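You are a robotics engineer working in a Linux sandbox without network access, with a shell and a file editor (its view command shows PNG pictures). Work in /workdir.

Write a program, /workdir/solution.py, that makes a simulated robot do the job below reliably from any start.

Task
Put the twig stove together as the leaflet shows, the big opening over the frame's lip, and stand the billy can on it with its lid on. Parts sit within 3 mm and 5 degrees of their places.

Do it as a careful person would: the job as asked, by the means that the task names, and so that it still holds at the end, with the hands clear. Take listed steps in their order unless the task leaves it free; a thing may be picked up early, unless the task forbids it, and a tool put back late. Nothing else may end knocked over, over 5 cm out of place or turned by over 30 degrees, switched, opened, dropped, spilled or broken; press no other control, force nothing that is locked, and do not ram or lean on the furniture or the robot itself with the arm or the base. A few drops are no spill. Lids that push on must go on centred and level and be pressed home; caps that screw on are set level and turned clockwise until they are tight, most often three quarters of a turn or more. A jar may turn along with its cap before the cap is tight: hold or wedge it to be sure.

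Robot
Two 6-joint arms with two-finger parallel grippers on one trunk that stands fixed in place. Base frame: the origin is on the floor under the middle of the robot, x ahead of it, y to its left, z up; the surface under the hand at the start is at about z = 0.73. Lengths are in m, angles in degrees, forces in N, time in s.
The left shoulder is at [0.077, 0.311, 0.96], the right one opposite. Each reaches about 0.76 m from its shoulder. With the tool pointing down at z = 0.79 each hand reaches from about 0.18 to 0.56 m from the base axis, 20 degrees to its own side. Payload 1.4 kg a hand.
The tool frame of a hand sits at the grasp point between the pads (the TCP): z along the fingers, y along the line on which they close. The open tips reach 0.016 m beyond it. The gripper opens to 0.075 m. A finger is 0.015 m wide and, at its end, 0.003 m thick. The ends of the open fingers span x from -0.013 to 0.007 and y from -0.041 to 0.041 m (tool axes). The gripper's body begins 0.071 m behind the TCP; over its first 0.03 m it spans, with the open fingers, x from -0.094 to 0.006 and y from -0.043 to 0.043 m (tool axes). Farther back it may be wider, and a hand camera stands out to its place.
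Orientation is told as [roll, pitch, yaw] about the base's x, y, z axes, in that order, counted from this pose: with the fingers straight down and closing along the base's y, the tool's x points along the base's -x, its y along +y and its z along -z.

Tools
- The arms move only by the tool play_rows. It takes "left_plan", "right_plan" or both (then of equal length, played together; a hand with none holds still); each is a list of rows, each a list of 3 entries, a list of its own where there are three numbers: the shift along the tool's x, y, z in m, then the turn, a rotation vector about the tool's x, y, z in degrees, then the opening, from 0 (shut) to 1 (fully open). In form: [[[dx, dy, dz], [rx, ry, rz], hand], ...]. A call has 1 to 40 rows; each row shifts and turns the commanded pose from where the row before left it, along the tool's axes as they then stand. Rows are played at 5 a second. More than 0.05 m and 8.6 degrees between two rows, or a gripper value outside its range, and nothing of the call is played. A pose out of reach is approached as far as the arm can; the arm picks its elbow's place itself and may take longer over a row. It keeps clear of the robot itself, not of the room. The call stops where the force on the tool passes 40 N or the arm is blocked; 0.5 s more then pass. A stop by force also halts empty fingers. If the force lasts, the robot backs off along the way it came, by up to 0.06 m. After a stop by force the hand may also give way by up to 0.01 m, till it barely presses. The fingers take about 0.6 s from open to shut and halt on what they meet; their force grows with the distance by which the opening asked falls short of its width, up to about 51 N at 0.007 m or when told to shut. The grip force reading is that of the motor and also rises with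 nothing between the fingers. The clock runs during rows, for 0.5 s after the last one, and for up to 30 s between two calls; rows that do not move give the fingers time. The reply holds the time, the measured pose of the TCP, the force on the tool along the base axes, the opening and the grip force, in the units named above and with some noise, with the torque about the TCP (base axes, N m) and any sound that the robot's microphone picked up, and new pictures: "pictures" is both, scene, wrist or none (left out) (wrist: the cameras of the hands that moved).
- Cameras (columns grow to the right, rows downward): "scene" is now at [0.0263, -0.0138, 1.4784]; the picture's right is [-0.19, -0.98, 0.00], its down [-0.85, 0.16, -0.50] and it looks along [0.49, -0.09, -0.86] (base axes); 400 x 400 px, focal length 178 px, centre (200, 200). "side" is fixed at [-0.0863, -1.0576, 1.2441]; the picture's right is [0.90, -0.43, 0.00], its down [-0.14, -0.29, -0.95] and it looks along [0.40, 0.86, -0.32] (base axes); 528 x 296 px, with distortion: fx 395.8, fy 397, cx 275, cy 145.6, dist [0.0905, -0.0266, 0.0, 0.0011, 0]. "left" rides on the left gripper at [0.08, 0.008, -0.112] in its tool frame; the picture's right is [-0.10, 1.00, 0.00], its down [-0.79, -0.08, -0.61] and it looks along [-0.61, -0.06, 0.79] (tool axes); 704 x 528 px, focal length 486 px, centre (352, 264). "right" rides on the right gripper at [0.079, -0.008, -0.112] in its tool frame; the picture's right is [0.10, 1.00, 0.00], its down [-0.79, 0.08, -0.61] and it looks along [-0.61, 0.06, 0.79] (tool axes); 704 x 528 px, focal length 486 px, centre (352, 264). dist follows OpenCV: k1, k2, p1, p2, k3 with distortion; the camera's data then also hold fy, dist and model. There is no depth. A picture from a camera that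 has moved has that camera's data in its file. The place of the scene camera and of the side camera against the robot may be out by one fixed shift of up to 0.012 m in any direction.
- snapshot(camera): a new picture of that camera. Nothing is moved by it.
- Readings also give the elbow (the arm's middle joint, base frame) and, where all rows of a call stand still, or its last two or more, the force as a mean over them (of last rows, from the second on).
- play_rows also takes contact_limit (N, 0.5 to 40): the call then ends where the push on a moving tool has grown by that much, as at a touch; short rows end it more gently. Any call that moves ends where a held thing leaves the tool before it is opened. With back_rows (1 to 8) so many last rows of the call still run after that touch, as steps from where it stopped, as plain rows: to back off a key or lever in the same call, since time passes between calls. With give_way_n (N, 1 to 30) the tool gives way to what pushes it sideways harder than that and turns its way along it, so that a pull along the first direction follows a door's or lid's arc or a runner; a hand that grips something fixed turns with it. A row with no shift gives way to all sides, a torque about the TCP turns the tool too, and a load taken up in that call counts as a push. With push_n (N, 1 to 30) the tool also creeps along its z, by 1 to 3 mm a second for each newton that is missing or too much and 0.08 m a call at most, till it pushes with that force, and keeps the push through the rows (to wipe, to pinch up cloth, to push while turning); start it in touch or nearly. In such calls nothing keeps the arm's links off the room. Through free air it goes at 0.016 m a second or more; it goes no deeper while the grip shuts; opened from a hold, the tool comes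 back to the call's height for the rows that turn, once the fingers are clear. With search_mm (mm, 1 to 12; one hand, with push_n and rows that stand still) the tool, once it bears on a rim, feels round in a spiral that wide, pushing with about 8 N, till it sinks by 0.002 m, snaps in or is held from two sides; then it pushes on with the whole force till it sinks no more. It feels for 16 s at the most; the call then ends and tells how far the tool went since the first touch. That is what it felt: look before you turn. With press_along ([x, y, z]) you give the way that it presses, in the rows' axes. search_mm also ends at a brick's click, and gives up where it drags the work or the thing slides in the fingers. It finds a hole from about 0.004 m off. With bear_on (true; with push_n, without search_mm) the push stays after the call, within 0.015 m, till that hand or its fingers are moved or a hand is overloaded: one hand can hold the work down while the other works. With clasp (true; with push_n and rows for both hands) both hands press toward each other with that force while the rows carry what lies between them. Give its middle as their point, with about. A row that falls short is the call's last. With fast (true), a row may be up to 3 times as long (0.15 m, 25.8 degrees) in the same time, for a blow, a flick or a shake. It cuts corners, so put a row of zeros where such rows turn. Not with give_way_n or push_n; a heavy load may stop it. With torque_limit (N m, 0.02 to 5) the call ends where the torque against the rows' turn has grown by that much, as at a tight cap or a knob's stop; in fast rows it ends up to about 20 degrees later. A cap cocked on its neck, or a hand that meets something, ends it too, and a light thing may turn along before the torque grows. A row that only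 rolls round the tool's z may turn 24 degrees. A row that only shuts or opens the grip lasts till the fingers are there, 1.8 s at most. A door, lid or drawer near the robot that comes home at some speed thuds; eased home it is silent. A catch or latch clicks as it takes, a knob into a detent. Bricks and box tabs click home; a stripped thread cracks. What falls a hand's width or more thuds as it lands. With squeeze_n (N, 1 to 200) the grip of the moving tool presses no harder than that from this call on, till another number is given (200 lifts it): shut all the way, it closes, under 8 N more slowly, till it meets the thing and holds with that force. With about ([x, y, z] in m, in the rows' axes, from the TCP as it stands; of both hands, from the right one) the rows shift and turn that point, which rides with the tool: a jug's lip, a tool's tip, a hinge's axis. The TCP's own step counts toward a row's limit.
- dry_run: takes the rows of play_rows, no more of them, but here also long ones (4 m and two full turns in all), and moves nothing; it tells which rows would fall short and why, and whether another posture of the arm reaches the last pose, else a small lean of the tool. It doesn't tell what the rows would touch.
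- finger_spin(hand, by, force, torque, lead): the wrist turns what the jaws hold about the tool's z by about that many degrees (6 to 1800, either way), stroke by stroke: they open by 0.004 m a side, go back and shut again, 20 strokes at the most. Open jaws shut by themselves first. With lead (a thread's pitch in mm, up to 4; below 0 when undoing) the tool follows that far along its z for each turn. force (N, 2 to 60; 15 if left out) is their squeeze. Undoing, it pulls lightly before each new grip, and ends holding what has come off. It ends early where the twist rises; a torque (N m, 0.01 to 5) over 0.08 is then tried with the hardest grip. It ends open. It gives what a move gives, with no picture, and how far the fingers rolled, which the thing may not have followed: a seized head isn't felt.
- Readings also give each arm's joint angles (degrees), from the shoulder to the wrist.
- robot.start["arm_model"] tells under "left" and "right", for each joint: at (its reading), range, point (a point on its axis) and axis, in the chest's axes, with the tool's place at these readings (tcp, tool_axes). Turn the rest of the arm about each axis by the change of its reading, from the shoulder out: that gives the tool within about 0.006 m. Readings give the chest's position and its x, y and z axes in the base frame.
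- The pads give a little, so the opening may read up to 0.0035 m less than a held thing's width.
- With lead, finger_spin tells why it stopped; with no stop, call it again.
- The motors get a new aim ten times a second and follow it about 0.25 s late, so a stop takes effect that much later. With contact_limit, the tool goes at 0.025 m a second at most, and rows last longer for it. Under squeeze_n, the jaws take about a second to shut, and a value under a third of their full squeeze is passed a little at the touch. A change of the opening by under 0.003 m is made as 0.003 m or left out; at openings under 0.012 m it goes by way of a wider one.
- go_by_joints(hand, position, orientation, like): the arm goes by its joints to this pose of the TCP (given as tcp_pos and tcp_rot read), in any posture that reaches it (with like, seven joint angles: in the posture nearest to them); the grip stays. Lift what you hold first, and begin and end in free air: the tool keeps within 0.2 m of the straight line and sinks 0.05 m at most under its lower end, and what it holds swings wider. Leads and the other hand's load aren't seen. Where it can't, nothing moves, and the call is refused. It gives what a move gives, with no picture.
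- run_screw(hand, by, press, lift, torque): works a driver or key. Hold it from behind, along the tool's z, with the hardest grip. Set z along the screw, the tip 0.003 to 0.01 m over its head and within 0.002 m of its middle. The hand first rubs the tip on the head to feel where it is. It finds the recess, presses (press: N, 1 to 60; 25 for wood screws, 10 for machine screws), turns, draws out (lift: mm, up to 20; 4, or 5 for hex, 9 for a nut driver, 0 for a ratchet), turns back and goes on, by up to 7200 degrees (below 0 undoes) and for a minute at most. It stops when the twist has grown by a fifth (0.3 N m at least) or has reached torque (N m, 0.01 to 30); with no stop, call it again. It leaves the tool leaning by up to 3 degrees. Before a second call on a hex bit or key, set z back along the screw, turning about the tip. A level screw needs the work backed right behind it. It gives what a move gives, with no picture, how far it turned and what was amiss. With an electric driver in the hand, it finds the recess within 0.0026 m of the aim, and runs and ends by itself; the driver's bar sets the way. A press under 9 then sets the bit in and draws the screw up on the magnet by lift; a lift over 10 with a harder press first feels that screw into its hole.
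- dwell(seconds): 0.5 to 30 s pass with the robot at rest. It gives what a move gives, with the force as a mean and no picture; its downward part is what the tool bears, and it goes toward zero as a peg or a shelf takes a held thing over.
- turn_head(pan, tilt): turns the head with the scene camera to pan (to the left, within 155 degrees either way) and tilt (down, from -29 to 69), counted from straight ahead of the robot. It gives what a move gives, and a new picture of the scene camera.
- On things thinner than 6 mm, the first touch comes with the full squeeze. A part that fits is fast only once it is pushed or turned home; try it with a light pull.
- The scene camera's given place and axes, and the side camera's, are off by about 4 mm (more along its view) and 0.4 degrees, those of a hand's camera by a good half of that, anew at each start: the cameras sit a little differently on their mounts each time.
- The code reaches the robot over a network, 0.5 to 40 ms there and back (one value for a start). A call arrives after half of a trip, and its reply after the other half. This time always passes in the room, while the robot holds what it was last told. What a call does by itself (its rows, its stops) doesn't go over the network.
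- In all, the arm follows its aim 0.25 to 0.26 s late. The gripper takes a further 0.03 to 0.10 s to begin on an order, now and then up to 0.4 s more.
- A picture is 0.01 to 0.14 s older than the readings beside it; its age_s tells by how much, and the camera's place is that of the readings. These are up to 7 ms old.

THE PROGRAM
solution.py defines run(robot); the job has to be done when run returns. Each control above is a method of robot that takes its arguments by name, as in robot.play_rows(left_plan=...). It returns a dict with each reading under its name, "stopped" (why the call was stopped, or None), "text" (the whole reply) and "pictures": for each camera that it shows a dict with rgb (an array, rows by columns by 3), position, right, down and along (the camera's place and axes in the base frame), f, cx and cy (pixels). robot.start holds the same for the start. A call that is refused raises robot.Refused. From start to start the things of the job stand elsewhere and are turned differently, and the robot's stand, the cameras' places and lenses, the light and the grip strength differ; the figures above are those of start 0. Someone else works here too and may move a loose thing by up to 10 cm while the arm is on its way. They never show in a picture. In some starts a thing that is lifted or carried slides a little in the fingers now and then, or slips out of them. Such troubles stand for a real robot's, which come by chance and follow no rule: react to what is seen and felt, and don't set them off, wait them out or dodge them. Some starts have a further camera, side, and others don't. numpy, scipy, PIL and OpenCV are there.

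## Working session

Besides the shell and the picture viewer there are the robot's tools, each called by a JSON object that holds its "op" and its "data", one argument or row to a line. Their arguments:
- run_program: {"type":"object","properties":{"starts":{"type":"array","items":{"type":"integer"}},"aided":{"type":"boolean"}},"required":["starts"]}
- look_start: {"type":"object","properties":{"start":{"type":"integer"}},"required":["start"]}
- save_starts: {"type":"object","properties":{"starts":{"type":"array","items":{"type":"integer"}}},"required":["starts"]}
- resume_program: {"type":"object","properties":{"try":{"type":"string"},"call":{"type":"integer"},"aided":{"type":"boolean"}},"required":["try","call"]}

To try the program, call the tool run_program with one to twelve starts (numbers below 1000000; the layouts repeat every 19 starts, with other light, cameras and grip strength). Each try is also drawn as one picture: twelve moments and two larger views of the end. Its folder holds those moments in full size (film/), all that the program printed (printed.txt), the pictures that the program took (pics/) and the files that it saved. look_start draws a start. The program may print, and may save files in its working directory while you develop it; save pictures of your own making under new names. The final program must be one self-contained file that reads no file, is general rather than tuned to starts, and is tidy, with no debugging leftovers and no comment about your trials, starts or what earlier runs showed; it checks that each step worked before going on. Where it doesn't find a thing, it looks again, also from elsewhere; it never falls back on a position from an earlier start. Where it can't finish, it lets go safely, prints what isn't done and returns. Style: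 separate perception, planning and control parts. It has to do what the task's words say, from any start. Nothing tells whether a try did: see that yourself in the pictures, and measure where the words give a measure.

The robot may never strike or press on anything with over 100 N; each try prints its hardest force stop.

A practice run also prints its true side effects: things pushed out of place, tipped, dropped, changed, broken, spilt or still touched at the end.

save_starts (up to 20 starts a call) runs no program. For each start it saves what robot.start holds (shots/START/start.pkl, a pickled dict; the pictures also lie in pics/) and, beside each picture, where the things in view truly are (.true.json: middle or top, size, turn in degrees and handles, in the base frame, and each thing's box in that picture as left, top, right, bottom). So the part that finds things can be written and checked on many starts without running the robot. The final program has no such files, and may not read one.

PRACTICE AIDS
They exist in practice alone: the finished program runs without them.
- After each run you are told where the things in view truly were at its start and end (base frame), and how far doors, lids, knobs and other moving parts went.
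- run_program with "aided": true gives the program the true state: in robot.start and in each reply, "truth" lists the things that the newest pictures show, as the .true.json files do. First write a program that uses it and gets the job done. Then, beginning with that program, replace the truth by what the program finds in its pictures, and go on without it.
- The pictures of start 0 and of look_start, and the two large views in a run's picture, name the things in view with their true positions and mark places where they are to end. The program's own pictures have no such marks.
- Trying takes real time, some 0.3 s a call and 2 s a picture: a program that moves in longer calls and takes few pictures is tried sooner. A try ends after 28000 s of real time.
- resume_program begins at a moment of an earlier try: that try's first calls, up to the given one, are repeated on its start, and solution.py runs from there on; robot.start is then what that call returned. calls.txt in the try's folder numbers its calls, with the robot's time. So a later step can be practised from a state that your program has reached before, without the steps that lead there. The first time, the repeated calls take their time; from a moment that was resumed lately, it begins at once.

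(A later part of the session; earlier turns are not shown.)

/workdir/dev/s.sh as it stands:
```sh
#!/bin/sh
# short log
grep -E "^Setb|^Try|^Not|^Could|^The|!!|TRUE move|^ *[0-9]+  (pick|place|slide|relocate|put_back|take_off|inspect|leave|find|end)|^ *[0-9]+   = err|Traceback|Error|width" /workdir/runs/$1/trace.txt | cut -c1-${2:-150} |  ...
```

{"op": "run_program", "data": {
  "starts": [8,10,13,43,44,45,46,47,48,49],
  "aided": true
}}

```text
start 8: the program ran to its end; ended at 991 s after 498 calls; force stops 0; side effects: none; picture: runs/023_start8/film.png
truly, at the start (base frame, m): stove frame middle [0.493, 0.111, 0.78], turned -88.0 degrees; fire grate middle [0.361, -0.056, 0.749], turned -21.0 degrees; feed plate middle [0.371, 0.32, 0.786], turned -101.0 degrees; vent plate middle [0.421, 0.311, 0.786], turned -101.0 degrees; vent plate middle [0.47, 0.302, 0.786], turned -101.0 degrees; vent plate middle [0.519, 0.292, 0.786], turned -101.0 degrees; pot bar middle [0.323, 0.147, 0.747], turned -107.0 degrees; pot bar middle [0.363, 0.134, 0.747], turned -107.0 degrees; billy can middle [0.496, -0.14, 0.764], turned 80.0 degrees; billy lid middle [0.359, -0.212, 0.745], turned 77.0 degrees; plate holder middle [0.447, 0.306, 0.741], turned -101.0 degrees; bar rest middle [0.343, 0.14, 0.738], turned -107.0 degrees; drier end middle [0.542, 0.492, 0.828], turned -90.0 degrees; flower head middle [0.307, 0.51, 0.738], turned -95.0 degrees; flower head middle [0.37, 0.51, 0.738], turned -86.0 degrees; flower head middle [0.433, 0.51, 0.738], turned 93.0 degrees
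truly, at the end (base frame, m): stove frame middle [0.48, 0.099, 0.78], turned -74.0 degrees; fire grate middle [0.498, 0.104, 0.761], turned 106.0 degrees; feed plate middle [0.447, 0.09, 0.792], turned -74.0 degrees; vent plate middle [0.512, 0.054, 0.792], turned -164.0 degrees; vent plate middle [0.547, 0.118, 0.792], turned 106.0 degrees; vent plate middle [0.483, 0.154, 0.792], turned -164.0 degrees; pot bar middle [0.521, 0.111, 0.843], turned -74.0 degrees; pot bar middle [0.474, 0.099, 0.843], turned 106.0 degrees; billy can middle [0.503, 0.085, 0.892], turned -74.0 degrees; billy lid middle [0.497, 0.105, 0.934], turned 24.0 degrees; flower head middle [0.307, 0.51, 0.738], turned -95.0 degrees; flower head middle [0.37, 0.51, 0.738], turned -86.0 degrees; flower head middle [0.307, 0.575, 0.738], turned -86.0 degrees; flower head middle [0.433, 0.51, 0.738], turned 93.0 degrees; flower head middle [0.37, 0.575, 0.738], turned 93.0 degrees; drier end middle [0.542, 0.492, 0.828], turned -90.0 degrees
Setback: the billy can is not where it was.
The stove is built.

start 10: the program ran to its end; ended at 878 s after 463 calls; force stops 0; side effects: none; picture: runs/023_start10/film.png
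truly, at the start (base frame, m): stove frame middle [0.582, -0.027, 0.78], turned 27.0 degrees; fire grate middle [0.369, -0.161, 0.749], turned -81.0 degrees; feed plate middle [0.379, 0.176, 0.786], turned -82.0 degrees; vent plate middle [0.429, 0.183, 0.786], turned -82.0 degrees; vent plate middle [0.478, 0.19, 0.786], turned -82.0 degrees; vent plate middle [0.528, 0.196, 0.786], turned -82.0 degrees; pot bar middle [0.386, -0.017, 0.747], turned -91.0 degrees; pot bar middle [0.428, -0.018, 0.747], turned -91.0 degrees; billy can middle [0.505, -0.258, 0.764], turned -92.0 degrees; billy lid middle [0.375, -0.319, 0.745], turned 33.0 degrees; flower head middle [0.357, 0.475, 0.738], turned -86.0 degrees; flower head middle [0.357, 0.41, 0.738], turned -95.0 degrees; bar rest middle [0.407, -0.017, 0.738], turned -91.0 degrees; flower head middle [0.42, 0.475, 0.738], turned 93.0 degrees; flower head middle [0.42, 0.41, 0.738], turned -86.0 degrees; cell tray middle [0.405, 0.615, 0.739], turned -92.0 degrees
truly, at the end (base frame, m): stove frame middle [0.566, -0.01, 0.78], turned 61.0 degrees; fire grate middle [0.549, -0.001, 0.761], turned -119.0 degrees; feed plate middle [0.596, -0.027, 0.792], turned -119.0 degrees; vent plate middle [0.505, 0.024, 0.792], turned -119.0 degrees; vent plate middle [0.525, -0.047, 0.792], turned -29.0 degrees; vent plate middle [0.576, 0.044, 0.792], turned -29.0 degrees; pot bar middle [0.53, 0.011, 0.843], turned -119.0 degrees; pot bar middle [0.572, -0.014, 0.843], turned -120.0 degrees; billy can middle [0.559, 0.016, 0.892], turned 61.0 degrees; billy lid middle [0.549, -0.002, 0.934], turned 154.0 degrees; flower head middle [0.357, 0.41, 0.738], turned -95.0 degrees; flower head middle [0.357, 0.475, 0.738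], turned -86.0 degrees; flower head middle [0.42, 0.41, 0.738], turned -86.0 degrees; flower head middle [0.42, 0.475, 0.738], turned 93.0 degrees; flower head middle [0.483, 0.41, 0.738], turned 93.0 degrees; flower head middle [0.483, 0.475, 0.738], turned -95.0 degrees
The stove is built.

start 13: the program ran to its end; ended at 1281 s after 654 calls; force stops 0; side effects: none; picture: runs/023_start13/film.png
truly, at the start (base frame, m): stove frame middle [0.519, -0.082, 0.78], turned -97.0 degrees; fire grate middle [0.395, -0.232, 0.749], turned 79.0 degrees; feed plate middle [0.399, 0.199, 0.786], turned -125.0 degrees; vent plate middle [0.44, 0.171, 0.786], turned -125.0 degrees; vent plate middle [0.481, 0.142, 0.786], turned -125.0 degrees; vent plate middle [0.522, 0.114, 0.786], turned -125.0 degrees; pot bar middle [0.353, -0.058, 0.747], turned -84.0 degrees; pot bar middle [0.395, -0.053, 0.747], turned -84.0 degrees; billy can middle [0.571, -0.268, 0.764], turned -1.0 degrees; billy lid middle [0.408, -0.371, 0.745], turned -146.0 degrees; flower head middle [0.357, 0.425, 0.738], turned -86.0 degrees; flower head middle [0.357, 0.36, 0.738], turned -95.0 degrees; bar rest middle [0.374, -0.056, 0.738], turned -84.0 degrees; flower head middle [0.42, 0.425, 0.738], turned 93.0 degrees; flower head middle [0.42, 0.36, 0.738], turned -86.0 degrees; cell tray middle [0.405, 0.565, 0.739], turned -92.0 degrees
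truly, at the end (base frame, m): stove frame middle [0.505, -0.079, 0.78], turned -120.0 degrees; fire grate middle [0.521, -0.087, 0.761], turned 60.0 degrees; feed plate middle [0.476, -0.062, 0.792], turned -120.0 degrees; vent plate middle [0.494, -0.133, 0.792], turned 150.0 degrees; vent plate middle [0.566, -0.115, 0.792], turned -120.0 degrees; vent plate middle [0.547, -0.043, 0.792], turned 150.0 degrees; pot bar middle [0.542, -0.101, 0.843], turned -120.0 degrees; pot bar middle [0.5, -0.076, 0.843], turned -120.0 degrees; billy can middle [0.51, -0.105, 0.892], turned -121.0 degrees; billy lid middle [0.52, -0.086, 0.934], turned -74.0 degrees; flower head middle [0.357, 0.425, 0.738], turned -86.0 degrees; flower head middle [0.357, 0.36, 0.738], turned -95.0 degrees; flower head middle [0.42, 0.425, 0.738], turned 93.0 degrees; flower head middle [0.42, 0.36, 0.738], turned -86.0 degrees; cell tray middle [0.405, 0.565, 0.739], turned -92.0 degrees; flower head middle [0.483, 0.425, 0.738], turned -95.0 degrees
Setback: the lid is not where it was.
Setback: the right arm was stopped (stopped in row 8 (right hand): the held thing left the tool; the commanded pose is now the measured one).
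The stove is built.

start 43: the program ran to its end; ended at 1414 s after 762 calls; force stops 0; side effects: none; picture: runs/023_start43/film.png
truly, at the start (base frame, m): stove frame middle [0.578, -0.038, 0.78], turned 129.0 degrees; fire grate middle [0.401, -0.109, 0.749], turned -88.0 degrees; feed plate middle [0.481, 0.231, 0.786], turned -80.0 degrees; vent plate middle [0.53, 0.24, 0.786], turned -80.0 degrees; vent plate middle [0.579, 0.249, 0.786], turned -80.0 degrees; vent plate middle [0.629, 0.258, 0.786], turned -80.0 degrees; pot bar middle [0.349, 0.046, 0.747], turned -96.0 degrees; pot bar middle [0.391, 0.042, 0.747], turned -96.0 degrees; billy can middle [0.554, -0.241, 0.764], turned -106.0 degrees; billy lid middle [0.406, -0.257, 0.745], turned 93.0 degrees; flower head middle [0.357, 0.46, 0.738], turned -95.0 degrees; flower head middle [0.357, 0.525, 0.738], turned -86.0 degrees; flower head middle [0.42, 0.46, 0.738], turned -86.0 degrees; flower head middle [0.42, 0.525, 0.738], turned 93.0 degrees; flower head middle [0.483, 0.46, 0.738], turned 93.0 degrees; flower head middle [0.483, 0.525, 0.738], turned -95.0 degrees
truly, at the end (base frame, m): stove frame middle [0.528, 0.021, 0.78], turned 104.0 degrees; fire grate middle [0.512, 0.016, 0.761], turned -76.0 degrees; feed plate middle [0.561, 0.029, 0.792], turned -76.0 degrees; vent plate middle [0.523, -0.035, 0.792], turned 14.0 degrees; vent plate middle [0.498, 0.066, 0.792], turned 14.0 degrees; vent plate middle [0.461, 0.004, 0.792], turned -76.0 degrees; pot bar middle [0.534, 0.021, 0.843], turned -76.0 degrees; pot bar middle [0.487, 0.01, 0.843], turned -76.0 degrees; billy can middle [0.506, 0.036, 0.892], turned 105.0 degrees; billy lid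 middle [0.412, -0.262, 0.745], turned 92.0 degrees; flower head middle [0.357, 0.46, 0.738], turned -95.0 degrees; flower head middle [0.42, 0.46, 0.738], turned -86.0 degrees; flower head middle [0.483, 0.46, 0.738], turned 93.0 degrees; flower head middle [0.483, 0.525, 0.738], turned -95.0 degrees; drier end middle [0.592, 0.442, 0.828], turned -90.0 degrees; drier end middle [0.592, 0.498, 0.828], turned 90.0 degrees
Setback: the left arm was stopped (stopped in row 6 (left hand): the held thing left the tool; the commanded pose is now the measured one).
Setback: the left arm was stopped (stopped in row 6 (left hand): the held thing left the tool; the commanded pose is now the measured one).
Setback: the right arm does not reach that far.
Not done; not in place: lid.

start 44: the program ran to its end; ended at 710 s after 324 calls; force stops 0; side effects: none; picture: runs/023_start44/film.png
truly, at the start (base frame, m): stove frame middle [0.532, -0.053, 0.78], turned -80.0 degrees; fire grate middle [0.375, -0.254, 0.749], turned 66.0 degrees; feed plate middle [0.474, 0.194, 0.786], turned -128.0 degrees; vent plate middle [0.513, 0.163, 0.786], turned -128.0 degrees; vent plate middle [0.552, 0.132, 0.786], turned -128.0 degrees; vent plate middle [0.592, 0.102, 0.786], turned -128.0 degrees; pot bar middle [0.354, -0.079, 0.747], turned -79.0 degrees; pot bar middle [0.395, -0.071, 0.747], turned -79.0 degrees; billy can middle [0.511, -0.249, 0.764], turned -91.0 degrees; billy lid middle [0.479, -0.394, 0.745], turned 77.0 degrees; flower head middle [0.307, 0.425, 0.738], turned -86.0 degrees; flower head middle [0.307, 0.36, 0.738], turned -95.0 degrees; flower head middle [0.37, 0.425, 0.738], turned 93.0 degrees; flower head middle [0.37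, 0.36, 0.738], turned -86.0 degrees; bar rest middle [0.374, -0.075, 0.738], turned -79.0 degrees; cell tray middle [0.355, 0.565, 0.739], turned -92.0 degrees
truly, at the end (base frame, m): stove frame middle [0.532, -0.039, 0.78], turned -116.0 degrees; fire grate middle [0.548, -0.046, 0.761], turned 64.0 degrees; feed plate middle [0.502, -0.025, 0.792], turned -116.0 degrees; vent plate middle [0.526, -0.094, 0.792], turned 154.0 degrees; vent plate middle [0.571, 0.0, 0.792], turned 154.0 degrees; vent plate middle [0.595, -0.07, 0.792], turned -116.0 degrees; pot bar middle [0.57, -0.058, 0.843], turned -116.0 degrees; pot bar middle [0.421, -0.064, 0.731], turned -81.0 degrees; billy can middle [0.511, -0.249, 0.764], turned -91.0 degrees; billy lid middle [0.479, -0.394, 0.745], turned 77.0 degrees; flower head middle [0.307, 0.425, 0.738], turned -86.0 degrees; flower head middle [0.307, 0.36, 0.738], turned -95.0 degrees; flower head middle [0.37, 0.425, 0.738], turned 93.0 degrees; flower head middle [0.37, 0.36, 0.738], turned -86.0 degrees; flower head middle [0.433, 0.425, 0.738], turned -95.0 degrees; flower head middle [0.433, 0.36, 0.738], turned 93.0 degrees
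Setback: the right arm was stopped (stopped in row 7 (right hand): the held thing left the tool; the commanded pose is now the measured one).
Setback: the right arm was stopped (stopped in row 6 (right hand): the held thing left the tool; the commanded pose is now the measured one).
Setback: the pot bar is not where it was.
Setback: the right hand cannot get clear.
Setback: no arm can take the pot bar to its place.
Setback: no arm can take the pot bar to its place.
Setback: no arm can take the pot bar to its place.
Setback: no arm can take the pot bar to its place.
Setback: no arm can take the pot bar to its place.
Setback: no arm can take the pot bar to its place.
Setback: no arm can take the pot bar to its place.
Setback: no arm can take the pot bar to its place.
Setback: no arm can take the pot bar to its place.
Setback: no arm can take the pot bar to its place.
Setback: no arm can take the pot bar to its place.
Setback: no arm can take the pot bar to its place.
Not done; not in place: pot bar, billy can, lid.

start 45: the program ran to its end; ended at 1260 s after 649 calls; force stops 0; side effects: none; picture: runs/023_start45/film.png
truly, at the start (base frame, m): stove frame middle [0.528, 0.004, 0.78], turned -146.0 degrees; fire grate middle [0.431, -0.194, 0.749], turned -66.0 degrees; feed plate middle [0.425, 0.195, 0.786], turned -87.0 degrees; vent plate middle [0.475, 0.198, 0.786], turned -87.0 degrees; vent plate middle [0.525, 0.2, 0.786], turned -87.0 degrees; vent plate middle [0.575, 0.203, 0.786], turned -87.0 degrees; pot bar middle [0.305, 0.003, 0.747], turned -79.0 degrees; pot bar middle [0.346, 0.012, 0.747], turned -79.0 degrees; billy can middle [0.589, -0.193, 0.764], turned 174.0 degrees; billy lid middle [0.44, -0.324,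 0.745], turned 5.0 degrees; flower head middle [0.307, 0.475, 0.738], turned -86.0 degrees; flower head middle [0.307, 0.41, 0.738], turned -95.0 degrees; flower head middle [0.37, 0.475, 0.738], turned 93.0 degrees; flower head middle [0.37, 0.41, 0.738], turned -86.0 degrees; cell tray middle [0.355, 0.615, 0.739], turned -92.0 degrees; flower head middle [0.433, 0.475, 0.738], turned -95.0 degrees
truly, at the end (base frame, m): stove frame middle [0.451, 0.028, 0.78], turned -171.0 degrees; fire grate middle [0.454, 0.011, 0.761], turned 9.0 degrees; feed plate middle [0.445, 0.062, 0.792], turned 9.0 degrees; vent plate middle [0.505, 0.019, 0.792], turned -81.0 degrees; vent plate middle [0.402, 0.003, 0.792], turned -81.0 degrees; vent plate middle [0.462, -0.041, 0.792], turned 9.0 degrees; pot bar middle [0.457, -0.013, 0.843], turned -171.0 degrees; pot bar middle [0.451, 0.035, 0.843], turned -171.0 degrees; billy can middle [0.433, 0.008, 0.892], turned -171.0 degrees; billy lid middle [0.453, 0.01, 0.934], turned -28.0 degrees; flower head middle [0.307, 0.41, 0.738], turned -95.0 degrees; flower head middle [0.307, 0.475, 0.738], turned -86.0 degrees; flower head middle [0.37, 0.41, 0.738], turned -86.0 degrees; flower head middle [0.37, 0.475, 0.738], turned 93.0 degrees; flower head middle [0.433, 0.41, 0.738], turned 93.0 degrees; flower head middle [0.433, 0.475, 0.738], turned -95.0 degrees
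Setback: the vent plate is not where it was.
Setback: the vent plate is not where it was.
The stove is built.

start 46: the program ran to its end; ended at 880 s after 447 calls; force stops 0; side effects: none; picture: runs/023_start46/film.png
truly, at the start (base frame, m): stove frame middle [0.493, 0.111, 0.78], turned -88.0 degrees; fire grate middle [0.361, -0.056, 0.749], turned -21.0 degrees; feed plate middle [0.371, 0.32, 0.786], turned -101.0 degrees; vent plate middle [0.421, 0.311, 0.786], turned -101.0 degrees; vent plate middle [0.47, 0.302, 0.786], turned -101.0 degrees; vent plate middle [0.519, 0.292, 0.786], turned -101.0 degrees; pot bar middle [0.323, 0.147, 0.747], turned -107.0 degrees; pot bar middle [0.363, 0.134, 0.747], turned -107.0 degrees; billy can middle [0.496, -0.14, 0.764], turned 80.0 degrees; billy lid middle [0.359, -0.212, 0.745], turned 77.0 degrees; flower head middle [0.307, 0.51, 0.738], turned -95.0 degrees; flower head middle [0.307, 0.575, 0.738], turned -86.0 degrees; flower head middle [0.37, 0.51, 0.738], turned -86.0 degrees; flower head middle [0.37, 0.575, 0.738], turned 93.0 degrees; bar rest middle [0.343, 0.14, 0.738], turned -107.0 degrees; flower head middle [0.433, 0.51, 0.738], turned 93.0 degrees
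truly, at the end (base frame, m): stove frame middle [0.479, 0.112, 0.78], turned -75.0 degrees; fire grate middle [0.496, 0.118, 0.761], turned 105.0 degrees; feed plate middle [0.446, 0.104, 0.792], turned -75.0 degrees; vent plate middle [0.51, 0.067, 0.792], turned -165.0 degrees; vent plate middle [0.546, 0.131, 0.792], turned 105.0 degrees; vent plate middle [0.483, 0.167, 0.792], turned -165.0 degrees; pot bar middle [0.52, 0.123, 0.843], turned -75.0 degrees; pot bar middle [0.473, 0.111, 0.843], turned 105.0 degrees; billy can middle [0.502, 0.099, 0.892], turned -75.0 degrees; billy lid middle [0.497, 0.12, 0.934], turned 24.0 degrees; flower head middle [0.307, 0.51, 0.738], turned -95.0 degrees; flower head middle [0.37, 0.51, 0.738], turned -86.0 degrees; flower head middle [0.307, 0.575, 0.738], turned -86.0 degrees; flower head middle [0.37, 0.575, 0.738], turned 93.0 degrees; flower head middle [0.433, 0.51, 0.738], turned 93.0 degrees; drier end middle [0.542, 0.492, 0.828], turned -90.0 degrees
The stove is built.

start 47: the program ran to its end; ended at 859 s after 461 calls; force stops 0; side effects: none; picture: runs/023_start47/film.png
truly, at the start (base frame, m): stove frame middle [0.499, -0.004, 0.78], turned -87.0 degrees; fire grate middle [0.356, -0.158, 0.749], turned 22.0 degrees; feed plate middle [0.408, 0.182, 0.786], turned -81.0 degrees; vent plate middle [0.458, 0.19, 0.786], turned -81.0 degrees; vent plate middle [0.507, 0.198, 0.786], turned -81.0 degrees; vent plate middle [0.556, 0.205, 0.786], turned -81.0 degrees; pot bar middle [0.305, 0.164, 0.747], turned -96.0 degrees; pot bar middle [0.346, 0.159, 0.747], turned -96.0 degrees; billy can middle [0.524, -0.159, 0.764], turned 18.0 degrees; billy lid middle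 [0.392, -0.325, 0.745], turned 114.0 degrees; flower head middle [0.307, 0.46, 0.738], turned -95.0 degrees; flower head middle [0.307, 0.525, 0.738], turned -86.0 degrees; flower head middle [0.37, 0.46, 0.738], turned -86.0 degrees; flower head middle [0.37, 0.525, 0.738], turned 93.0 degrees; flower head middle [0.433, 0.46, 0.738], turned 93.0 degrees; flower head middle [0.433, 0.525, 0.738], turned -95.0 degrees
truly, at the end (base frame, m): stove frame middle [0.499, -0.004, 0.78], turned -87.0 degrees; fire grate middle [0.518, -0.001, 0.761], turned 93.0 degrees; feed plate middle [0.466, -0.006, 0.792], turned -87.0 degrees; vent plate middle [0.514, 0.05, 0.792], turned 3.0 degrees; vent plate middle [0.569, 0.0, 0.792], turned -87.0 degrees; vent plate middle [0.52, -0.054, 0.792], turned 3.0 degrees; pot bar middle [0.542, 0.0, 0.843], turned -87.0 degrees; pot bar middle [0.493, -0.004, 0.843], turned -87.0 degrees; billy can middle [0.518, -0.021, 0.892], turned -88.0 degrees; billy lid middle [0.516, -0.002, 0.934], turned 174.0 degrees; flower head middle [0.307, 0.46, 0.738], turned -95.0 degrees; flower head middle [0.307, 0.525, 0.738], turned -86.0 degrees; flower head middle [0.37, 0.46, 0.738], turned -86.0 degrees; flower head middle [0.37, 0.525, 0.738], turned 93.0 degrees; flower head middle [0.433, 0.525, 0.738], turned -95.0 degrees; drier end middle [0.542, 0.442, 0.828], turned -90.0 degrees
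Setback: the right arm was stopped (stopped in row 20 (right hand): the held thing left the tool; the commanded pose is now the measured one).
The stove is built.

start 48: the program ran to its end; ended at 898 s after 503 calls; force stops 0; side effects: none; picture: runs/023_start48/film.png
truly, at the start (base frame, m): stove frame middle [0.582, -0.027, 0.78], turned 27.0 degrees; fire grate middle [0.369, -0.161, 0.749], turned -81.0 degrees; feed plate middle [0.379, 0.176, 0.786], turned -82.0 degrees; vent plate middle [0.429, 0.183, 0.786], turned -82.0 degrees; vent plate middle [0.478, 0.19, 0.786], turned -82.0 degrees; vent plate middle [0.528, 0.196, 0.786], turned -82.0 degrees; pot bar middle [0.386, -0.017, 0.747], turned -91.0 degrees; pot bar middle [0.428, -0.018, 0.747], turned -91.0 degrees; billy can middle [0.505, -0.258, 0.764], turned -92.0 degrees; billy lid middle [0.375, -0.319, 0.745], turned 33.0 degrees; flower head middle [0.357, 0.475, 0.738], turned -86.0 degrees; flower head middle [0.357, 0.41, 0.738], turned -95.0 degrees; bar rest middle [0.407, -0.017, 0.738], turned -91.0 degrees; flower head middle [0.42, 0.475, 0.738], turned 93.0 degrees; flower head middle [0.42, 0.41, 0.738], turned -86.0 degrees; cell tray middle [0.405, 0.615, 0.739], turned -92.0 degrees
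truly, at the end (base frame, m): stove frame middle [0.574, -0.02, 0.78], turned 52.0 degrees; fire grate middle [0.561, -0.01, 0.761], turned -128.0 degrees; feed plate middle [0.601, -0.041, 0.792], turned -128.0 degrees; vent plate middle [0.519, 0.023, 0.792], turned -128.0 degrees; vent plate middle [0.592, 0.032, 0.792], turned -38.0 degrees; vent plate middle [0.528, -0.05, 0.792], turned -38.0 degrees; pot bar middle [0.542, 0.007, 0.843], turned -128.0 degrees; pot bar middle [0.58, -0.024, 0.843], turned -128.0 degrees; billy can middle [0.573, 0.006, 0.892], turned 52.0 degrees; billy lid middle [0.561, -0.011, 0.934], turned 145.0 degrees; flower head middle [0.357, 0.41, 0.738], turned -95.0 degrees; flower head middle [0.357, 0.475, 0.738], turned -86.0 degrees; flower head middle [0.42, 0.475, 0.738], turned 93.0 degrees; cell tray middle [0.405, 0.615, 0.739], turned -92.0 degrees; drier end middle [0.592, 0.392, 0.828], turned -90.0 degrees; drier end middle [0.592, 0.448, 0.828], turned 90.0 degrees
Setback: the billy can is not seated.
The stove is built.

start 49: the program ran to its end; ended at 782 s after 397 calls; force stops 0; side effects: none; picture: runs/023_start49/film.png
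truly, at the start (base frame, m): stove frame middle [0.496, -0.041, 0.78], turned -81.0 degrees; fire grate middle [0.408, -0.24, 0.749], turned 116.0 degrees; feed plate middle [0.4, 0.176, 0.786], turned -105.0 degrees; vent plate middle [0.449, 0.164, 0.786], turned -105.0 degrees; vent plate middle [0.497, 0.151, 0.786], turned -105.0 degrees; vent plate middle [0.545, 0.138, 0.786], turned -105.0 degrees; pot bar middle [0.289, -0.013, 0.747], turned -78.0 degrees; pot bar middle [0.33, -0.004, 0.747], turned -78.0 degrees; billy can middle [0.545, -0.239, 0.764], turned -84.0 degrees; billy lid middle [0.377, -0.385, 0.745], turned 169.0 degrees; flower head middle [0.307, 0.425, 0.738], turned -86.0 degrees; bar rest middle [0.309, -0.009, 0.738], turned -78.0 degrees; flower head middle [0.37, 0.425, 0.738], turned 93.0 degrees; flower head middle [0.307, 0.36, 0.738], turned -95.0 degrees; cell tray middle [0.355, 0.565, 0.739], turned -92.0 degrees; flower head middle [0.37, 0.36, 0.738], turned -86.0 degrees
truly, at the end (base frame, m): stove frame middle [0.497, -0.035, 0.78], turned -93.0 degrees; fire grate middle [0.515, -0.036, 0.761], turned 87.0 degrees; feed plate middle [0.463, -0.034, 0.792], turned -93.0 degrees; vent plate middle [0.567, -0.039, 0.792], turned -93.0 degrees; vent plate middle [0.519, 0.016, 0.792], turned -3.0 degrees; vent plate middle [0.513, -0.088, 0.792], turned 177.0 degrees; pot bar middle [0.54, -0.037, 0.843], turned -93.0 degrees; pot bar middle [0.491, -0.035, 0.843], turned -93.0 degrees; billy can middle [0.514, -0.056, 0.892], turned -94.0 degrees; billy lid middle [0.516, -0.036, 0.934], turned -126.0 degrees; flower head middle [0.307, 0.425, 0.738], turned -86.0 degrees; flower head middle [0.307, 0.36, 0.738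], turned -95.0 degrees; flower head middle [0.37, 0.425, 0.738], turned 93.0 degrees; flower head middle [0.37, 0.36, 0.738], turned -86.0 degrees; flower head middle [0.433, 0.425, 0.738], turned -95.0 degrees; cell tray middle [0.355, 0.565, 0.739], turned -92.0 degrees
The stove is built.
```

```bash
cd /workdir; dev/s.sh 023_start43 170 | tail -60
```

```text
1061    width 1.5
1063   TEXT t: 590.7 / left_tcp_pos: [0.3525, 0.0426, 0.7913] / left_tcp_rot: [-8.1, -34.4, -91.0] / left_contact_force: [0.1, -0.6, -1.0] / left_moment: [0.0, -0.04, -0.
1063   !! stopped in row 6 (left hand): the held thing left the tool; the commanded pose is now the measured one []
Setback: the left arm was stopped (stopped in row 6 (left hand): the held thing left the tool; the commanded pose is now the measured one).
1066  relocate pot bar 
1079  pick left pot bar tilt36
1097    width 1.5
1104  place left pot bar  at[  0. -24. 104.]
1205   = err [ 0.1 -0.3  0.4] [-1.  0.  0.] TRUE [-0.5 -0.1  0. ] yaw 0 tilt 0 
1205  pick right pot bar tilt43
1228    width 1.5
1235  place right pot bar  at[  0.  24. 104.]
1318   = err [-1.1 -0.   0.3] [-0.1  0.  -0. ] TRUE [-1.7  0.7  0. ] yaw 0 tilt 0 
1329  slide billy can by right/billy can m16 d[0. 0.] r-60
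1345    width 4.7
1351  relocate billy can 
1367  pick right billy can tilt50
1381    width 6.2
1386  place right billy can  at[  0.   0. 128.]
1452   = err [ 1.6  6.1 26.8] [-1.2  1.5  2.9] TRUE [-0.9  6.3 25. ] yaw 2 tilt 3 [0, 0]
Setback: the right arm does not reach that far.
1612  pick left billy can tilt28
1635    width 4.3
1641  place left billy can  at[  0.   0. 128.]
1690   = err [ 0.  -1.   0.4] [-0.5 -0.3 -0.3] TRUE [-0.6 -0.6  0. ] yaw 1 tilt 0 [1, 13]
1690  inspect
1741   = err [-0.5 -0.9  0.4] [-0.3 -0.  -0.2] TRUE [-0.6 -0.6  0. ] yaw 1 tilt 0 [1, 13]
1741  take_off billy can
1762     width 4.3
1767  put_back left
1793  relocate billy can 
1806  pick left pot bar tilt36
1825    width 1.5
1831  place left pot bar  at[  0.  24. 104.]
1886   = err [ 0.2  0.2 -0. ] [-0.8 -0.1 -0. ] TRUE [-0.8  0.4  0. ] yaw 0 tilt 0 
1887  pick left billy can tilt28
1901    width 4.3
1905  place left billy can  at[  0.   0. 128.]
1989   = err [ 0.  -1.3  0.4] [ 0.1  0.1 -0.4] TRUE [-0.9 -1.6  0. ] yaw 1 tilt 0 [13, 0]
1989  inspect
2034   = err [ 0.3 -1.4  0.5] [-0.2 -0.4  0. ] TRUE [-0.9 -1.6  0. ] yaw 1 tilt 0 [13, 0]
2034  take_off billy can
2054     width 4.3
2058  put_back left
2084  relocate billy can 
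2093  pick left pot bar tilt50
2109    width 1.5
2114  place left pot bar  at[  0. -24. 104.]
2153   = err [-1.8  0.3  0.2] [-0.5 -0.4  0.3] TRUE [-1.5  0.2  0. ] yaw 0 tilt 0 
2154  pick left billy can tilt28
2168    width 4.3
2172  place left billy can  at[  0.   0. 128.]
2227   = err [-0.4 -1.4  0.2] [-0.   0.1 -0.4] TRUE [-0.6 -0.6  0. ] yaw 1 tilt 0 [1, 0]
2227  inspect
2260   = err [-0.9 -0.5  0.5] [ 0.1  0.2 -0.1] TRUE [-0.6 -0.6  0. ] yaw 1 tilt 0 [1, 0]
2261  pick right lid tilt36
2271    width 18.6
2274  leave
Not done; not in place: lid.
2299  end
```

```bash
cd /workdir; grep -n "" runs/023_start44/trace.txt | sed -n '/pick right pot bar/,$p' | cut -c1-220 | head -90
```

```text
192: 849  pick right pot bar tilt36
193: 849   grasp right pot bar tilt36
194: 849    hover right tilt36 26.0 293.3
195: 854    #62 r rest*:0.92n232 d1.3,0.1 | bar:0.79n84 d0.0,0.0 | frame*:0.77n95 d1.2,0.1 | holder:0.91n168 d1.2,0.3
196: 856    settle 2 moves -> 0.8
197: 861    #63 r rest*:0.90n279 d0.3,0.0 | bar:0.73n94 d0.0,0.0 | frame*:0.82n81 d0.5,0.1 | holder:0.94n153 d0.2,0.1
198: 862    settle 1 moves -> 0.9
199: 866    width 1.6
200: 869   TEXT t: 480.6 / left_tcp_pos: [0.4148, 0.0728, 0.943] / left_tcp_rot: [62.8, 1.4, -122.0] / left_contact_force: [-0.4, -0.4, -0.4] / left_moment: [0.0, 0.0, 0.0] / left_grip_width: 0.0749 / left_grip_force: 0.
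201: 869   !! stopped in row 7 (right hand): the held thing left the tool; the commanded pose is now the measured one []
202:Setback: the right arm was stopped (stopped in row 7 (right hand): the held thing left the tool; the commanded pose is now the measured one).
203: 871  relocate pot bar 
204: 882   #64 r rest*:0.85n415 d1.4,0.1 | bar:0.89n137 d1.7,0.7 | frame*:0.79n388 d1.5,0.1 | holder:0.96n111 d0.2,0.0
205: 882  pick right pot bar tilt36
206: 882   grasp right pot bar tilt36
207: 882    hover right tilt35 26.0 293.3
208: 891    #65 r rest*:0.86n232 d1.5,0.3 | bar:0.82n80 d0.0,0.0 | frame*:0.80n87 d1.4,0.2 | holder:0.90n159 d1.0,0.2
209: 893    settle 1 moves -> 1.2
210: 895    #66 r rest*:0.81n285 d0.8,0.1 | bar:0.62n93 d0.0,0.0 | frame*:0.78n79 d0.8,0.1 | holder:0.93n150 d1.1,0.1
211: 897    settle 2 moves -> 0.8
212: 900    width 1.6
213: 905   #67 r bar:0.89n56 d0.0,0.0 | frame*:0.84n77 d1.5,0.2 | holder:0.92n147 d1.0,0.1 | rest*:0.88n185 d2.7,0.1
214: 905  place right pot bar  at[  0.  24. 104.]
215: 905   hover right tilt36 26.0 0.0
216: 929   #68 l frame*:0.81n813 d2.1,0.3 | frame:0.86n257 d0.4,0.4 | bar:0.89n151 d1.6,0.4 | can:0.78n45 d1.9,0.3 | rest*:0.98n137 d0.4,0.0
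217: 933   #69 r frame*:0.81n401 d1.1,0.1 | frame:0.88n116 d1.0,0.2 | bar:0.95n56 d0.0,0.0 | holder:0.93n147 d0.7,0.1
218: 933   = err [-2.2  2.4 48.6] [-0.4 -0.3  0.3] TRUE [-0.4  1.8 49. ] yaw 1 tilt 1 
219: 933   align right pot bar frame at[  0.  24. 104.] 14.0
220: 940    settle 3 moves -> 1.8
221: 942    #70 l frame*:0.83n811 d0.2,0.0 | frame:0.91n284 d0.2,0.1 | bar:0.86n149 d0.6,0.1 | can:0.86n43 d0.2,0.0 | rest*:0.96n137 d0.2,0.1
222: 946    #71 r frame*:0.70n676 d0.2,0.0 | frame:0.91n151 d0.3,0.0 | bar:0.87n56 d0.0,0.0 | holder:0.92n86 d0.2,0.0
223: 946    = err [-0.8 -1.2 23.7] [-0.4 -0.5 -0.1] TRUE [ 1.4 -1.8 24. ] yaw 0 tilt 1 
224: 951    settle 2 moves -> 0.7
225: 953   sink from [ 0.3 -0.1 19.4] to 6: -0.6,0.4,12.0/-2.4 -0.3,0.2,5.9/-3.5
226: 953   seat right pot bar  at[  0.  24. 104.]
227: 955    sink from [-0.3  0.2  5.9] to 3: 1.3,0.8,0.5/-0.9
228: 959    settle 2 moves -> 0.7
229: 965    #72 l frame*:0.74n691 d0.1,0.0 | frame:0.93n284 d0.2,0.1 | bar:0.82n126 d1.0,0.3 | can:0.89n44 d0.3,0.0 | rest*:0.97n137 d0.1,0.0
230: 969    #73 r frame*:0.66n524 d0.6,0.1 | frame:0.88n131 d0.4,0.0 | bar:0.67n52 d0.0,0.0 | holder:0.95n54 d0.1,0.0
231: 969    = err [-1.5 -0.1  2. ] [ 0.  -0.2 -0.1] TRUE [-0.4 -0.5  3. ] yaw 0 tilt 0 
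232: 973   bed True [-1.1 -0.   0.5]
233: 981   #74 l frame*:0.75n830 d0.1,0.0 | frame:0.91n283 d0.1,0.0 | bar:0.89n151 d1.3,0.5 | can:0.86n44 d0.2,0.0 | rest*:0.95n136 d0.1,0.0
234: 987   #75 r frame*:0.67n748 d0.1,0.0 | frame:0.84n149 d0.5,0.1 | bar:0.86n121 d0.0,0.0 | holder:0.88n84 d0.4,0.0
235: 987   = err [ 0.1 -0.2  0. ] [-0.4  0.1 -0. ] TRUE [-0.4 -0.5  0. ] yaw 0 tilt 0 
236: 987  pick right pot bar tilt36
237: 987   grasp right pot bar tilt36
238: 987    hover right tilt36 26.0 293.3
239: 997    #76 r rest*:0.94n156 d1.0,0.1 | bar:0.81n83 d0.0,0.0 | frame*:0.78n156 d1.2,0.1 | holder:0.92n170 d1.0,0.1
240: 999    settle 2 moves -> 1.0
241:1001    #77 r rest*:0.89n202 d0.4,0.1 | bar:0.79n83 d0.0,0.0 | frame*:0.79n149 d0.8,0.1 | holder:0.98n166 d0.4,0.0
242:1003    settle 2 moves -> 0.7
243:1006    width 1.6
244:1011   #78 r bar:0.88n55 d0.0,0.0 | frame*:0.75n156 d1.0,0.1 | holder:0.97n174 d0.5,0.0 | rest:0.92n104 d1.7,0.2
245:1011  place right pot bar  at[  0. -24. 104.]
246:1011   hover right tilt36 26.0 0.0
247:1023    TEXT t: 573.5 / left_tcp_pos: [0.3006, 0.4202, 0.9984] / left_tcp_rot: [1.1, -6.8, -3.9] / left_contact_force: [0.9, 0.3, -0.5] / left_moment: [-0.03, 0.02, -0.02] / left_grip_width: 0.0749 / left_grip_force:
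248:1023    !! stopped in row 6 (right hand): the held thing left the tool; the commanded pose is now the measured one []
249:Setback: the right arm was stopped (stopped in row 6 (right hand): the held thing left the tool; the commanded pose is now the measured one).
250:1026  relocate pot bar 
251:1026   find pot bar
252:1036    #79 l search bar:0.67n146 d20.8,92.5
253:1045    #80 l search bar:0.43n159 (0.0)
254:1052    #81 l search bar:0.57n151 d8.2,0.4
255:1053    #81 l bar:0.57n151 d8.2,0.4 | bar:0.46/0.54n151 (-23.5)
256:1053  pick right pot bar tilt28
257:1053   grasp right pot bar tilt28
258:1053    hover right tilt28 26.0 293.3
259:1064    #82 r bar:0.73n86 d0.0,0.0
260:1066    settle 2 moves -> 1.5
261:1068    #83 r bar:0.38n76 (-30.6)
262:Setback: the pot bar is not where it was.
263:1068  relocate pot bar 
264:1076   #84 l bar:0.41/0.43n167 (-29.1)
265:1076   find pot bar
266:Setback: the right hand cannot get clear.
267:1081  relocate pot bar 
268:1093   #85 r bar:0.27/0.30n159 (-57.1)
269:1093   find pot bar
270:1110    #86 l search bar:0.63n139 d44.3,92.3
271:1121    #87 l search bar:0.60n155 d6.0,0.3
272:1122    #87 l bar:0.60n155 d6.0,0.3 | bar:0.61/0.61n155 d0.6,0.1 | frame*:0.82n1111 d5.0,0.6 | holder:0.82n152 d4.6,0.6
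273:Setback: no arm can take the pot bar to its place.
274:Setback: no arm can take the pot bar to its place.
275:Setback: no arm can take the pot bar to its place.
276:Setback: no arm can take the pot bar to its place.
277:Setback: no arm can take the pot bar to its place.
278:Setback: no arm can take the pot bar to its place.
279:Setback: no arm can take the pot bar to its place.
280:Setback: no arm can take the pot bar to its place.
281:Setback: no arm can take the pot bar to its place.
```

```bash
cd /workdir; sed -n '/^1367  pick right billy/,/^1690  inspect/p' runs/023_start43/trace.txt | grep -v "#" | cut -c1-220; echo ......; sed -n '/^1887  pick left billy/,/^1989  inspect/p' runs/023_start43/trace.txt | grep -v "#" | cut -c1-220
```

```text
1367  pick right billy can tilt50
1367   grasp right billy can tilt50
1367    hover right tilt50 34.0 373.3
1374    settle 2 moves -> 0.5
1381    width 6.2
1386  place right billy can  at[  0.   0. 128.]
1386   hover right tilt49 12.0 0.0
1452   = err [ 1.6  6.1 26.8] [-1.2  1.5  2.9] TRUE [-0.9  6.3 25. ] yaw 2 tilt 3 [0, 0]
1452   align right billy can frame at[  0.   0. 128.] 0.0
1454    settle 1 moves -> 1.5
1465    = err [-2.6  1.3  9.3] [-0.1  1.7 -0.5] TRUE [-1.1  1.9  8. ] yaw 0 tilt 2 [0, 0]
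1468    settle 2 moves -> 0.9
1478    = err [-0.7  2.7 11.3] [ 0.2 -0.3  0.3] TRUE [ 0.1  2.6 10. ] yaw 0 tilt 0 [0, 0]
1482    settle 3 moves -> 0.5
1487    = err [-0.6  1.2  9.9] [ 0.   0.1 -0.4] TRUE [-0.4  0.7  8. ] yaw 0 tilt 0 [0, 0]
1490    settle 2 moves -> 0.3
1491   sink from [0.2 0.2 4.1] to 4: -0.1,-1.0,3.7/1.0
1491   seat right billy can  at[  0.   0. 128.]
1492    sink from [-0.1 -1.   3.7] to 3: 0.7,-1.2,2.0/0.6
1499    settle 5 moves -> 0.6
1505    = err [-0.3  0.3  1.4] [-0.1 -0.  -3.8] TRUE [0.6 0.4 0. ] yaw 0 tilt 0 [0, 0]
1505    sink from [-0.3  0.3  1.4] to 3:
1509    settle 2 moves -> 0.6
1518    = err [-0.7  0.5  0.8] [-0.3  0.1  3.7] TRUE [1.1 1.  0. ] yaw 4 tilt 0 [0, 13]
1518    sink from [-0.7  0.5  0.8] to 3:
1528    settle 6 moves -> 2.5
1537    = err [-0.7  3.8  0.8] [ 0.2  0.1 -0.2] TRUE [-0.9  2.9  0. ] yaw 0 tilt 0 [0, 13]
1537    sink from [-0.7  3.8  0.8] to 3:
1549    settle 6 moves -> 1.6
1559    = err [1.5 0.8 1.5] [-0.2  0.3  0.2] TRUE [ 0.3 -0.5  0. ] yaw 0 tilt 0 [4, 13]
1559    sink from [1.5 0.8 1.5] to 3:
1563    settle 2 moves -> 0.4
1571    = err [-0.6  1.6  1.5] [0.  0.3 0.1] TRUE [0.8 1.4 0. ] yaw 0 tilt 0 [2, 13]
1571    sink from [-0.6  1.6  1.5] to 3:
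1582    settle 6 moves -> 3.0
1594    = err [ 2.  -1.   1.8] [-0.5 -0.   0.1] TRUE [ 2.3 -1.   0. ] yaw 0 tilt 0 [0, 13]
1594    sink from [ 2.  -1.   1.8] to 3:
1600    settle 3 moves -> 0.3
1609    = err [-0.2  1.3  1.1] [-0.2  0.1  0.1] TRUE [0.8 1.1 0. ] yaw 1 tilt 0 [0, 13]
Setback: the right arm does not reach that far.
1612  pick left billy can tilt28
1612   grasp left billy can tilt28
1612    hover left tilt28 34.0 373.3
1627    settle 2 moves -> 0.7
1632    settle 1 moves -> 1.3
1633    settle 1 moves -> 0.7
1635    width 4.3
1641  place left billy can  at[  0.   0. 128.]
1641   hover left tilt28 12.0 0.0
1660   = err [ 2.   2.  31.4] [ 0.5 -0.5 -0.3] TRUE [ 0.8  1.4 31. ] yaw 0 tilt 1 [0, 13]
1660   align left billy can frame at[  0.   0. 128.] 0.0
1663    settle 1 moves -> 0.8
1669    = err [0.1 0.1 9.3] [ 0.3 -0.4 -0.1] TRUE [-0.6 -0.6  8. ] yaw 1 tilt 1 [0, 13]
1671    settle 1 moves -> 0.6
1671   sink from [0.3 0.3 3. ] to 4:
1671   seat left billy can  at[  0.   0. 128.]
1672    sink from [0.3 0.3 3. ] to 3: -1.0,-0.6,0.7/-0.7
1674    settle 1 moves -> 0.2
1680    = err [-0.4 -0.4  1.8] [-0.2 -0.1 -0.1] TRUE [-1.6 -0.4  1. ] yaw 1 tilt 0 [0, 13]
1683   bed True [-0.4 -0.4  0.3]
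1690   = err [ 0.  -1.   0.4] [-0.5 -0.3 -0.3] TRUE [-0.6 -0.6  0. ] yaw 1 tilt 0 [1, 13]
1690  inspect
......
1887  pick left billy can tilt28
1887   grasp left billy can tilt28
1887    hover left tilt28 34.0 373.3
1897    settle 1 moves -> 1.5
1899    settle 1 moves -> 1.4
1900    settle 1 moves -> 1.5
1901    width 4.3
1905  place left billy can  at[  0.   0. 128.]
1905   hover left tilt27 12.0 0.0
1928   = err [-1.2  2.6 36.3] [-0.3  0.8 -2. ] TRUE [-1.8  3.5 35. ] yaw -1 tilt 1 [8, 0]
1928   align left billy can frame at[  0.   0. 128.] 0.0
1930    settle 1 moves -> 1.4
1935    = err [-1.2 -0.  11.1] [-0.2 -0.6  1.2] TRUE [-2.6  0.2 10. ] yaw 0 tilt 0 [8, 0]
1944    settle 6 moves -> 3.2
1945   sink from [-2.5 -1.8  4.7] to 4: 1.7,1.6,3.0/0.3
1945   seat left billy can  at[  0.   0. 128.]
1947    sink from [1.7 1.6 3. ] to 3: -1.7,-2.2,1.2/-0.2
1948    settle 1 moves -> 0.6
1956    = err [-1.8 -0.2  1.3] [ 0.2  0.5 -1.4] TRUE [-1.8 -0.7  0. ] yaw -1 tilt 1 [13, 0]
1956    sink from [-1.8 -0.2  1.3] to 3:
1966    settle 6 moves -> 1.0
1971    = err [-0.  -2.2  2.7] [-0.1  0.1 -0. ] TRUE [-0.1 -2.8  2. ] yaw 1 tilt 0 [13, 0]
1973    sink from [-0.  -2.2  2.7] to 3: -0.2,-0.5,1.3/-0.1
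1979    = err [-0.2 -1.2  0.9] [-0.2  0.2 -0.1] TRUE [-0.9 -1.6  0. ] yaw 1 tilt 0 [13, 0]
1984   bed True [-0.2 -1.2  0.2]
1989   = err [ 0.  -1.3  0.4] [ 0.1  0.1 -0.4] TRUE [-0.9 -1.6  0. ] yaw 1 tilt 0 [13, 0]
1989  inspect
```

```bash
cd /workdir; for r in 8 10 13 45 46 47 48 49; do echo "== $r"; dev/s.sh 023_start$r 130 | grep -E "billy|Setb|inspect|take_off|put_back|TRUE.*\[[0-9]+, [0-9]+\]"; done
```

```text
== 8
  43  find billy can 
1278  slide billy can by right/billy can m16 d[-40.   0.] r60
1304  relocate billy can 
1329  pick right billy can tilt43
Setback: the billy can is not where it was.
1342  relocate billy can 
1390  pick right billy can tilt43
1411  place right billy can  at[  0.   0. 128.]
1595   = err [0.1 0.7 0.1] [-0.   0.   0.3] TRUE [-0.7  0.3  0. ] yaw 0 tilt 0 [0, 0]
1595  inspect
1640   = err [-0.4  0.6  0.2] [0.1 0.  0.3] TRUE [-0.7  0.3  0. ] yaw 0 tilt 0 [0, 0]
1755   = err [-0.1  0.  -0.3] [-0.1  0.   0. ] TRUE [-0.4 -0.1  0. ] yaw 78 tilt 0 [0, 0]
1756  inspect
1783   = err [ 0.5  0.1 -0.2] [ 0.   0.5 -0. ] TRUE [-0.4 -0.3  0. ] yaw -82 tilt 0 [0, 0]
== 10
  36  find billy can 
1187  pick right billy can tilt50
1205  put_back right
1219  relocate billy can 
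1236  pick right billy can tilt36
1253  place right billy can  at[  0.   0. 128.]
1415   = err [-0.6  0.2  0.3] [ 0.1 -0.3 -0.1] TRUE [-1.2  0.7  0. ] yaw 0 tilt 0 [0, 0]
1415  inspect
1466   = err [-0.7  0.7  0.1] [-0.2 -0.2 -0.2] TRUE [-1.2  0.7  0. ] yaw 0 tilt 0 [0, 0]
1563   = err [ 0.2  0.6 -0.2] [-0.1  0.9  0. ] TRUE [-0.   0.1  0. ] yaw 33 tilt 0 [0, 0]
1563  inspect
1610   = err [ 0.5 -0.2  0.2] [ 0.1  0.5 -0. ] TRUE [-0.1  0.   0. ] yaw -87 tilt 0 [0, 0]
== 13
  38  find billy can 
1124  pick right billy can tilt43
1144  place right billy can  at[  0.   0. 128.]
1247   = err [-0.9 -0.9  0.2] [ 0.1  0.2 -1.1] TRUE [-1.3 -0.5  0. ] yaw -2 tilt 0 [0, 0]
1247  inspect
1295   = err [-0.3 -1.  -0. ] [ 0.1  0.2 -1.6] TRUE [-1.3 -0.5  0. ] yaw -2 tilt 0 [0, 0]
Setback: the lid is not where it was.
Setback: the right arm was stopped (stopped in row 8 (right hand): the held thing left the tool; the commanded pose is now the mea
1387  inspect
1435   = err [-0.5 -1.1  0.4] [ 0.1  0.2 -1.3] TRUE [-1.3 -0.5  0. ] yaw -2 tilt 0 [0, 0]
1585   = err [0.4 0.4 0.5] [ 0.1 -0.   0. ] TRUE [-0.7  0.4  0. ] yaw 45 tilt 0 [12, 13]
1586  inspect
1667   = err [-0.6  0.6  0.1] [-0.1 -0.2 -0. ] TRUE [ 0.8 -0.2  0. ] yaw 65 tilt 0 [12, 13]
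1668  take_off lid
1692  put_back right
1719  take_off billy can
1744  put_back right
1766  relocate billy can 
1976  pick right billy can tilt20
1994  place right billy can  at[  0.   0. 128.]
2075   = err [-0.5 -0.9  0.1] [-0.1  0.   0.3] TRUE [-0.5 -0.7  0. ] yaw 0 tilt 0 [0, 1]
2076  inspect
2106   = err [-0.8 -1.3  0.7] [ 0.1  0.1 -0.2] TRUE [-0.5 -0.7  0. ] yaw 0 tilt 0 [0, 1]
2171   = err [ 0.2  0.3 -0.9] [-0.  0.  0.] TRUE [0.9 1.2 0. ] yaw 47 tilt 0 [0, 1]
2171  inspect
2192   = err [ 0.4  0.8 -0. ] [-0.1  0.   0. ] TRUE [-0.9 -1.2  0. ] yaw 47 tilt 0 [0, 1]
== 45
  38  find billy can 
Setback: the vent plate is not where it was.
 822  put_back left
Setback: the vent plate is not where it was.
1531  pick right billy can tilt20
1551  place right billy can  at[  0.   0. 128.]
1634   = err [0.5 0.1 0.3] [0.1 0.3 1.9] TRUE [ 0.6 -0.5  0. ] yaw 19 tilt 0 [0, 0]
1635  inspect
1688  pick left billy can tilt20
1711  place left billy can  at[  0.   0. 128.]
1790   = err [1.1 0.3 0.4] [ 0.3  0.2 -0.1] TRUE [ 1.6 -0.2  0. ] yaw 0 tilt 0 [0, 0]
1790  inspect
1841   = err [ 1.1  0.9 -0.1] [0.1 0.1 0.1] TRUE [ 1.6 -0.2  0. ] yaw 0 tilt 0 [0, 0]
1841  take_off billy can
1863  put_back left
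1892  relocate billy can 
2018  pick left billy can tilt20
2043  place left billy can  at[  0.   0. 128.]
2117   = err [ 0.3 -0.2 -0.3] [ 0.3  0.3 -0.3] TRUE [ 0.4 -1.1  0. ] yaw 0 tilt 0 [0, 0]
2117  inspect
2145   = err [ 1.  -0.1  0. ] [ 0.2  0.1 -0.1] TRUE [ 0.4 -1.1  0. ] yaw 0 tilt 0 [0, 0]
2220   = err [ 0.6 -1.  -1. ] [-0.2  0.1  0. ] TRUE [ 0.4 -1.2  0. ] yaw 3 tilt 0 [0, 0]
2220  inspect
2242   = err [-0.1 -1.   0.3] [ 0.1 -0.2  0. ] TRUE [0.4 1.2 0. ] yaw -37 tilt 0 [0, 0]
== 46
  36  find billy can 
1101  slide billy can by right/billy can m16 d[0. 0.] r60
1138  relocate billy can 
1151  pick right billy can tilt43
1169  place right billy can  at[  0.   0. 128.]
1378   = err [-0.9  0.4 -0.2] [ 0.2 -0.1  0.4] TRUE [-2.   0.9  0. ] yaw 0 tilt 0 [0, 0]
1378  inspect
1439   = err [-1.7  0.5  0.4] [ 0.  -0.1  0.5] TRUE [-2.   0.9  0. ] yaw 0 tilt 0 [0, 0]
1587   = err [-0.4  0.1 -0.1] [-0.1 -0.2 -0. ] TRUE [-0.8  0.9  0. ] yaw 79 tilt 0 [0, 0]
1587  inspect
1627   = err [-0.2  1.1 -0.5] [-0.2  0.2  0. ] TRUE [-1.1  0.6  0. ] yaw -81 tilt 0 [0, 0]
== 47
  36  find billy can 
1048  pick right billy can tilt36
1072  place right billy can  at[  0.   0. 128.]
1266   = err [-0.9  1.5 -0. ] [ 0.2 -0.5 -0. ] TRUE [-2.5  0.4  0. ] yaw -1 tilt 0 [1, 2]
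1267  inspect
1321   = err [-1.7  0.6  0.3] [-0.   0.  -0.3] TRUE [-2.5  0.4  0. ] yaw -1 tilt 0 [1, 2]
Setback: the right arm was stopped (stopped in row 20 (right hand): the held thing left the tool; the commanded pose is now the me
1361  inspect
1404   = err [-2.   0.5  0.7] [ 0.2  0.3 -0.7] TRUE [-2.5  0.4  0. ] yaw -1 tilt 0 [1, 2]
1549   = err [-0.2 -0.3  0.3] [ 0.5  0.9 -0. ] TRUE [-1.9 -0.6  0. ] yaw -38 tilt 0 [0, 3]
1549  inspect
1583   = err [-1.2 -0.4 -0.6] [ 0.4 -0.1  0. ] TRUE [ 1.4 -1.3  0. ] yaw 82 tilt 0 [0, 3]
== 48
  35  find billy can 
1117  pick right billy can tilt43
1134  place right billy can  at[  0.   0. 128.]
1341   = err [-3.   1.2  0.4] [-0.  -0.1  0.3] TRUE [-3.1  1.9  0. ] yaw 0 tilt 0 [0, 0]
Setback: the billy can is not seated.
1342  pick left billy can tilt36
1362  place left billy can  at[  0.   0. 128.]
1476   = err [-0.8 -1.   0.2] [-0.1 -0.   2.5] TRUE [-0.6 -1.2  0. ] yaw 0 tilt 0 [1, 0]
1477  inspect
1515   = err [-0.5 -1.4  0.3] [-0.1 -0.1 -0.2] TRUE [-0.6 -1.2  0. ] yaw 0 tilt 0 [1, 0]
1608   = err [-0.5 -0.2 -0.9] [ 0.3 -0.3  0. ] TRUE [-1.  -0.3  0. ] yaw 33 tilt 0 [0, 0]
1608  inspect
1644   = err [1.4 1.3 1.7] [-0.9 -0.8 -0. ] TRUE [-0.3 -1.   0. ] yaw -87 tilt 0 [0, 0]
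== 49
  37  find billy can 
1187  pick right billy can tilt28
1210  place right billy can  at[  0.   0. 128.]
1301   = err [0.1 0.7 0.1] [0.1 0.2 0.1] TRUE [-0.4  0.4  0. ] yaw -1 tilt 0 [0, 0]
1301  inspect
1347   = err [-0.6  0.6  0.4] [-0.   0.1  0.1] TRUE [-0.4  0.4  0. ] yaw -1 tilt 0 [0, 0]
1443   = err [-0.8 -0.6 -0.4] [ 0.   0.1 -0. ] TRUE [-0.2 -0.7  0. ] yaw -12 tilt 0 [0, 0]
1444  inspect
1482   = err [-0.5 -0.9 -0.3] [ 0.6  0.1 -0. ] TRUE [0.4 0.6 0. ] yaw -32 tilt 0 [0, 0]
```

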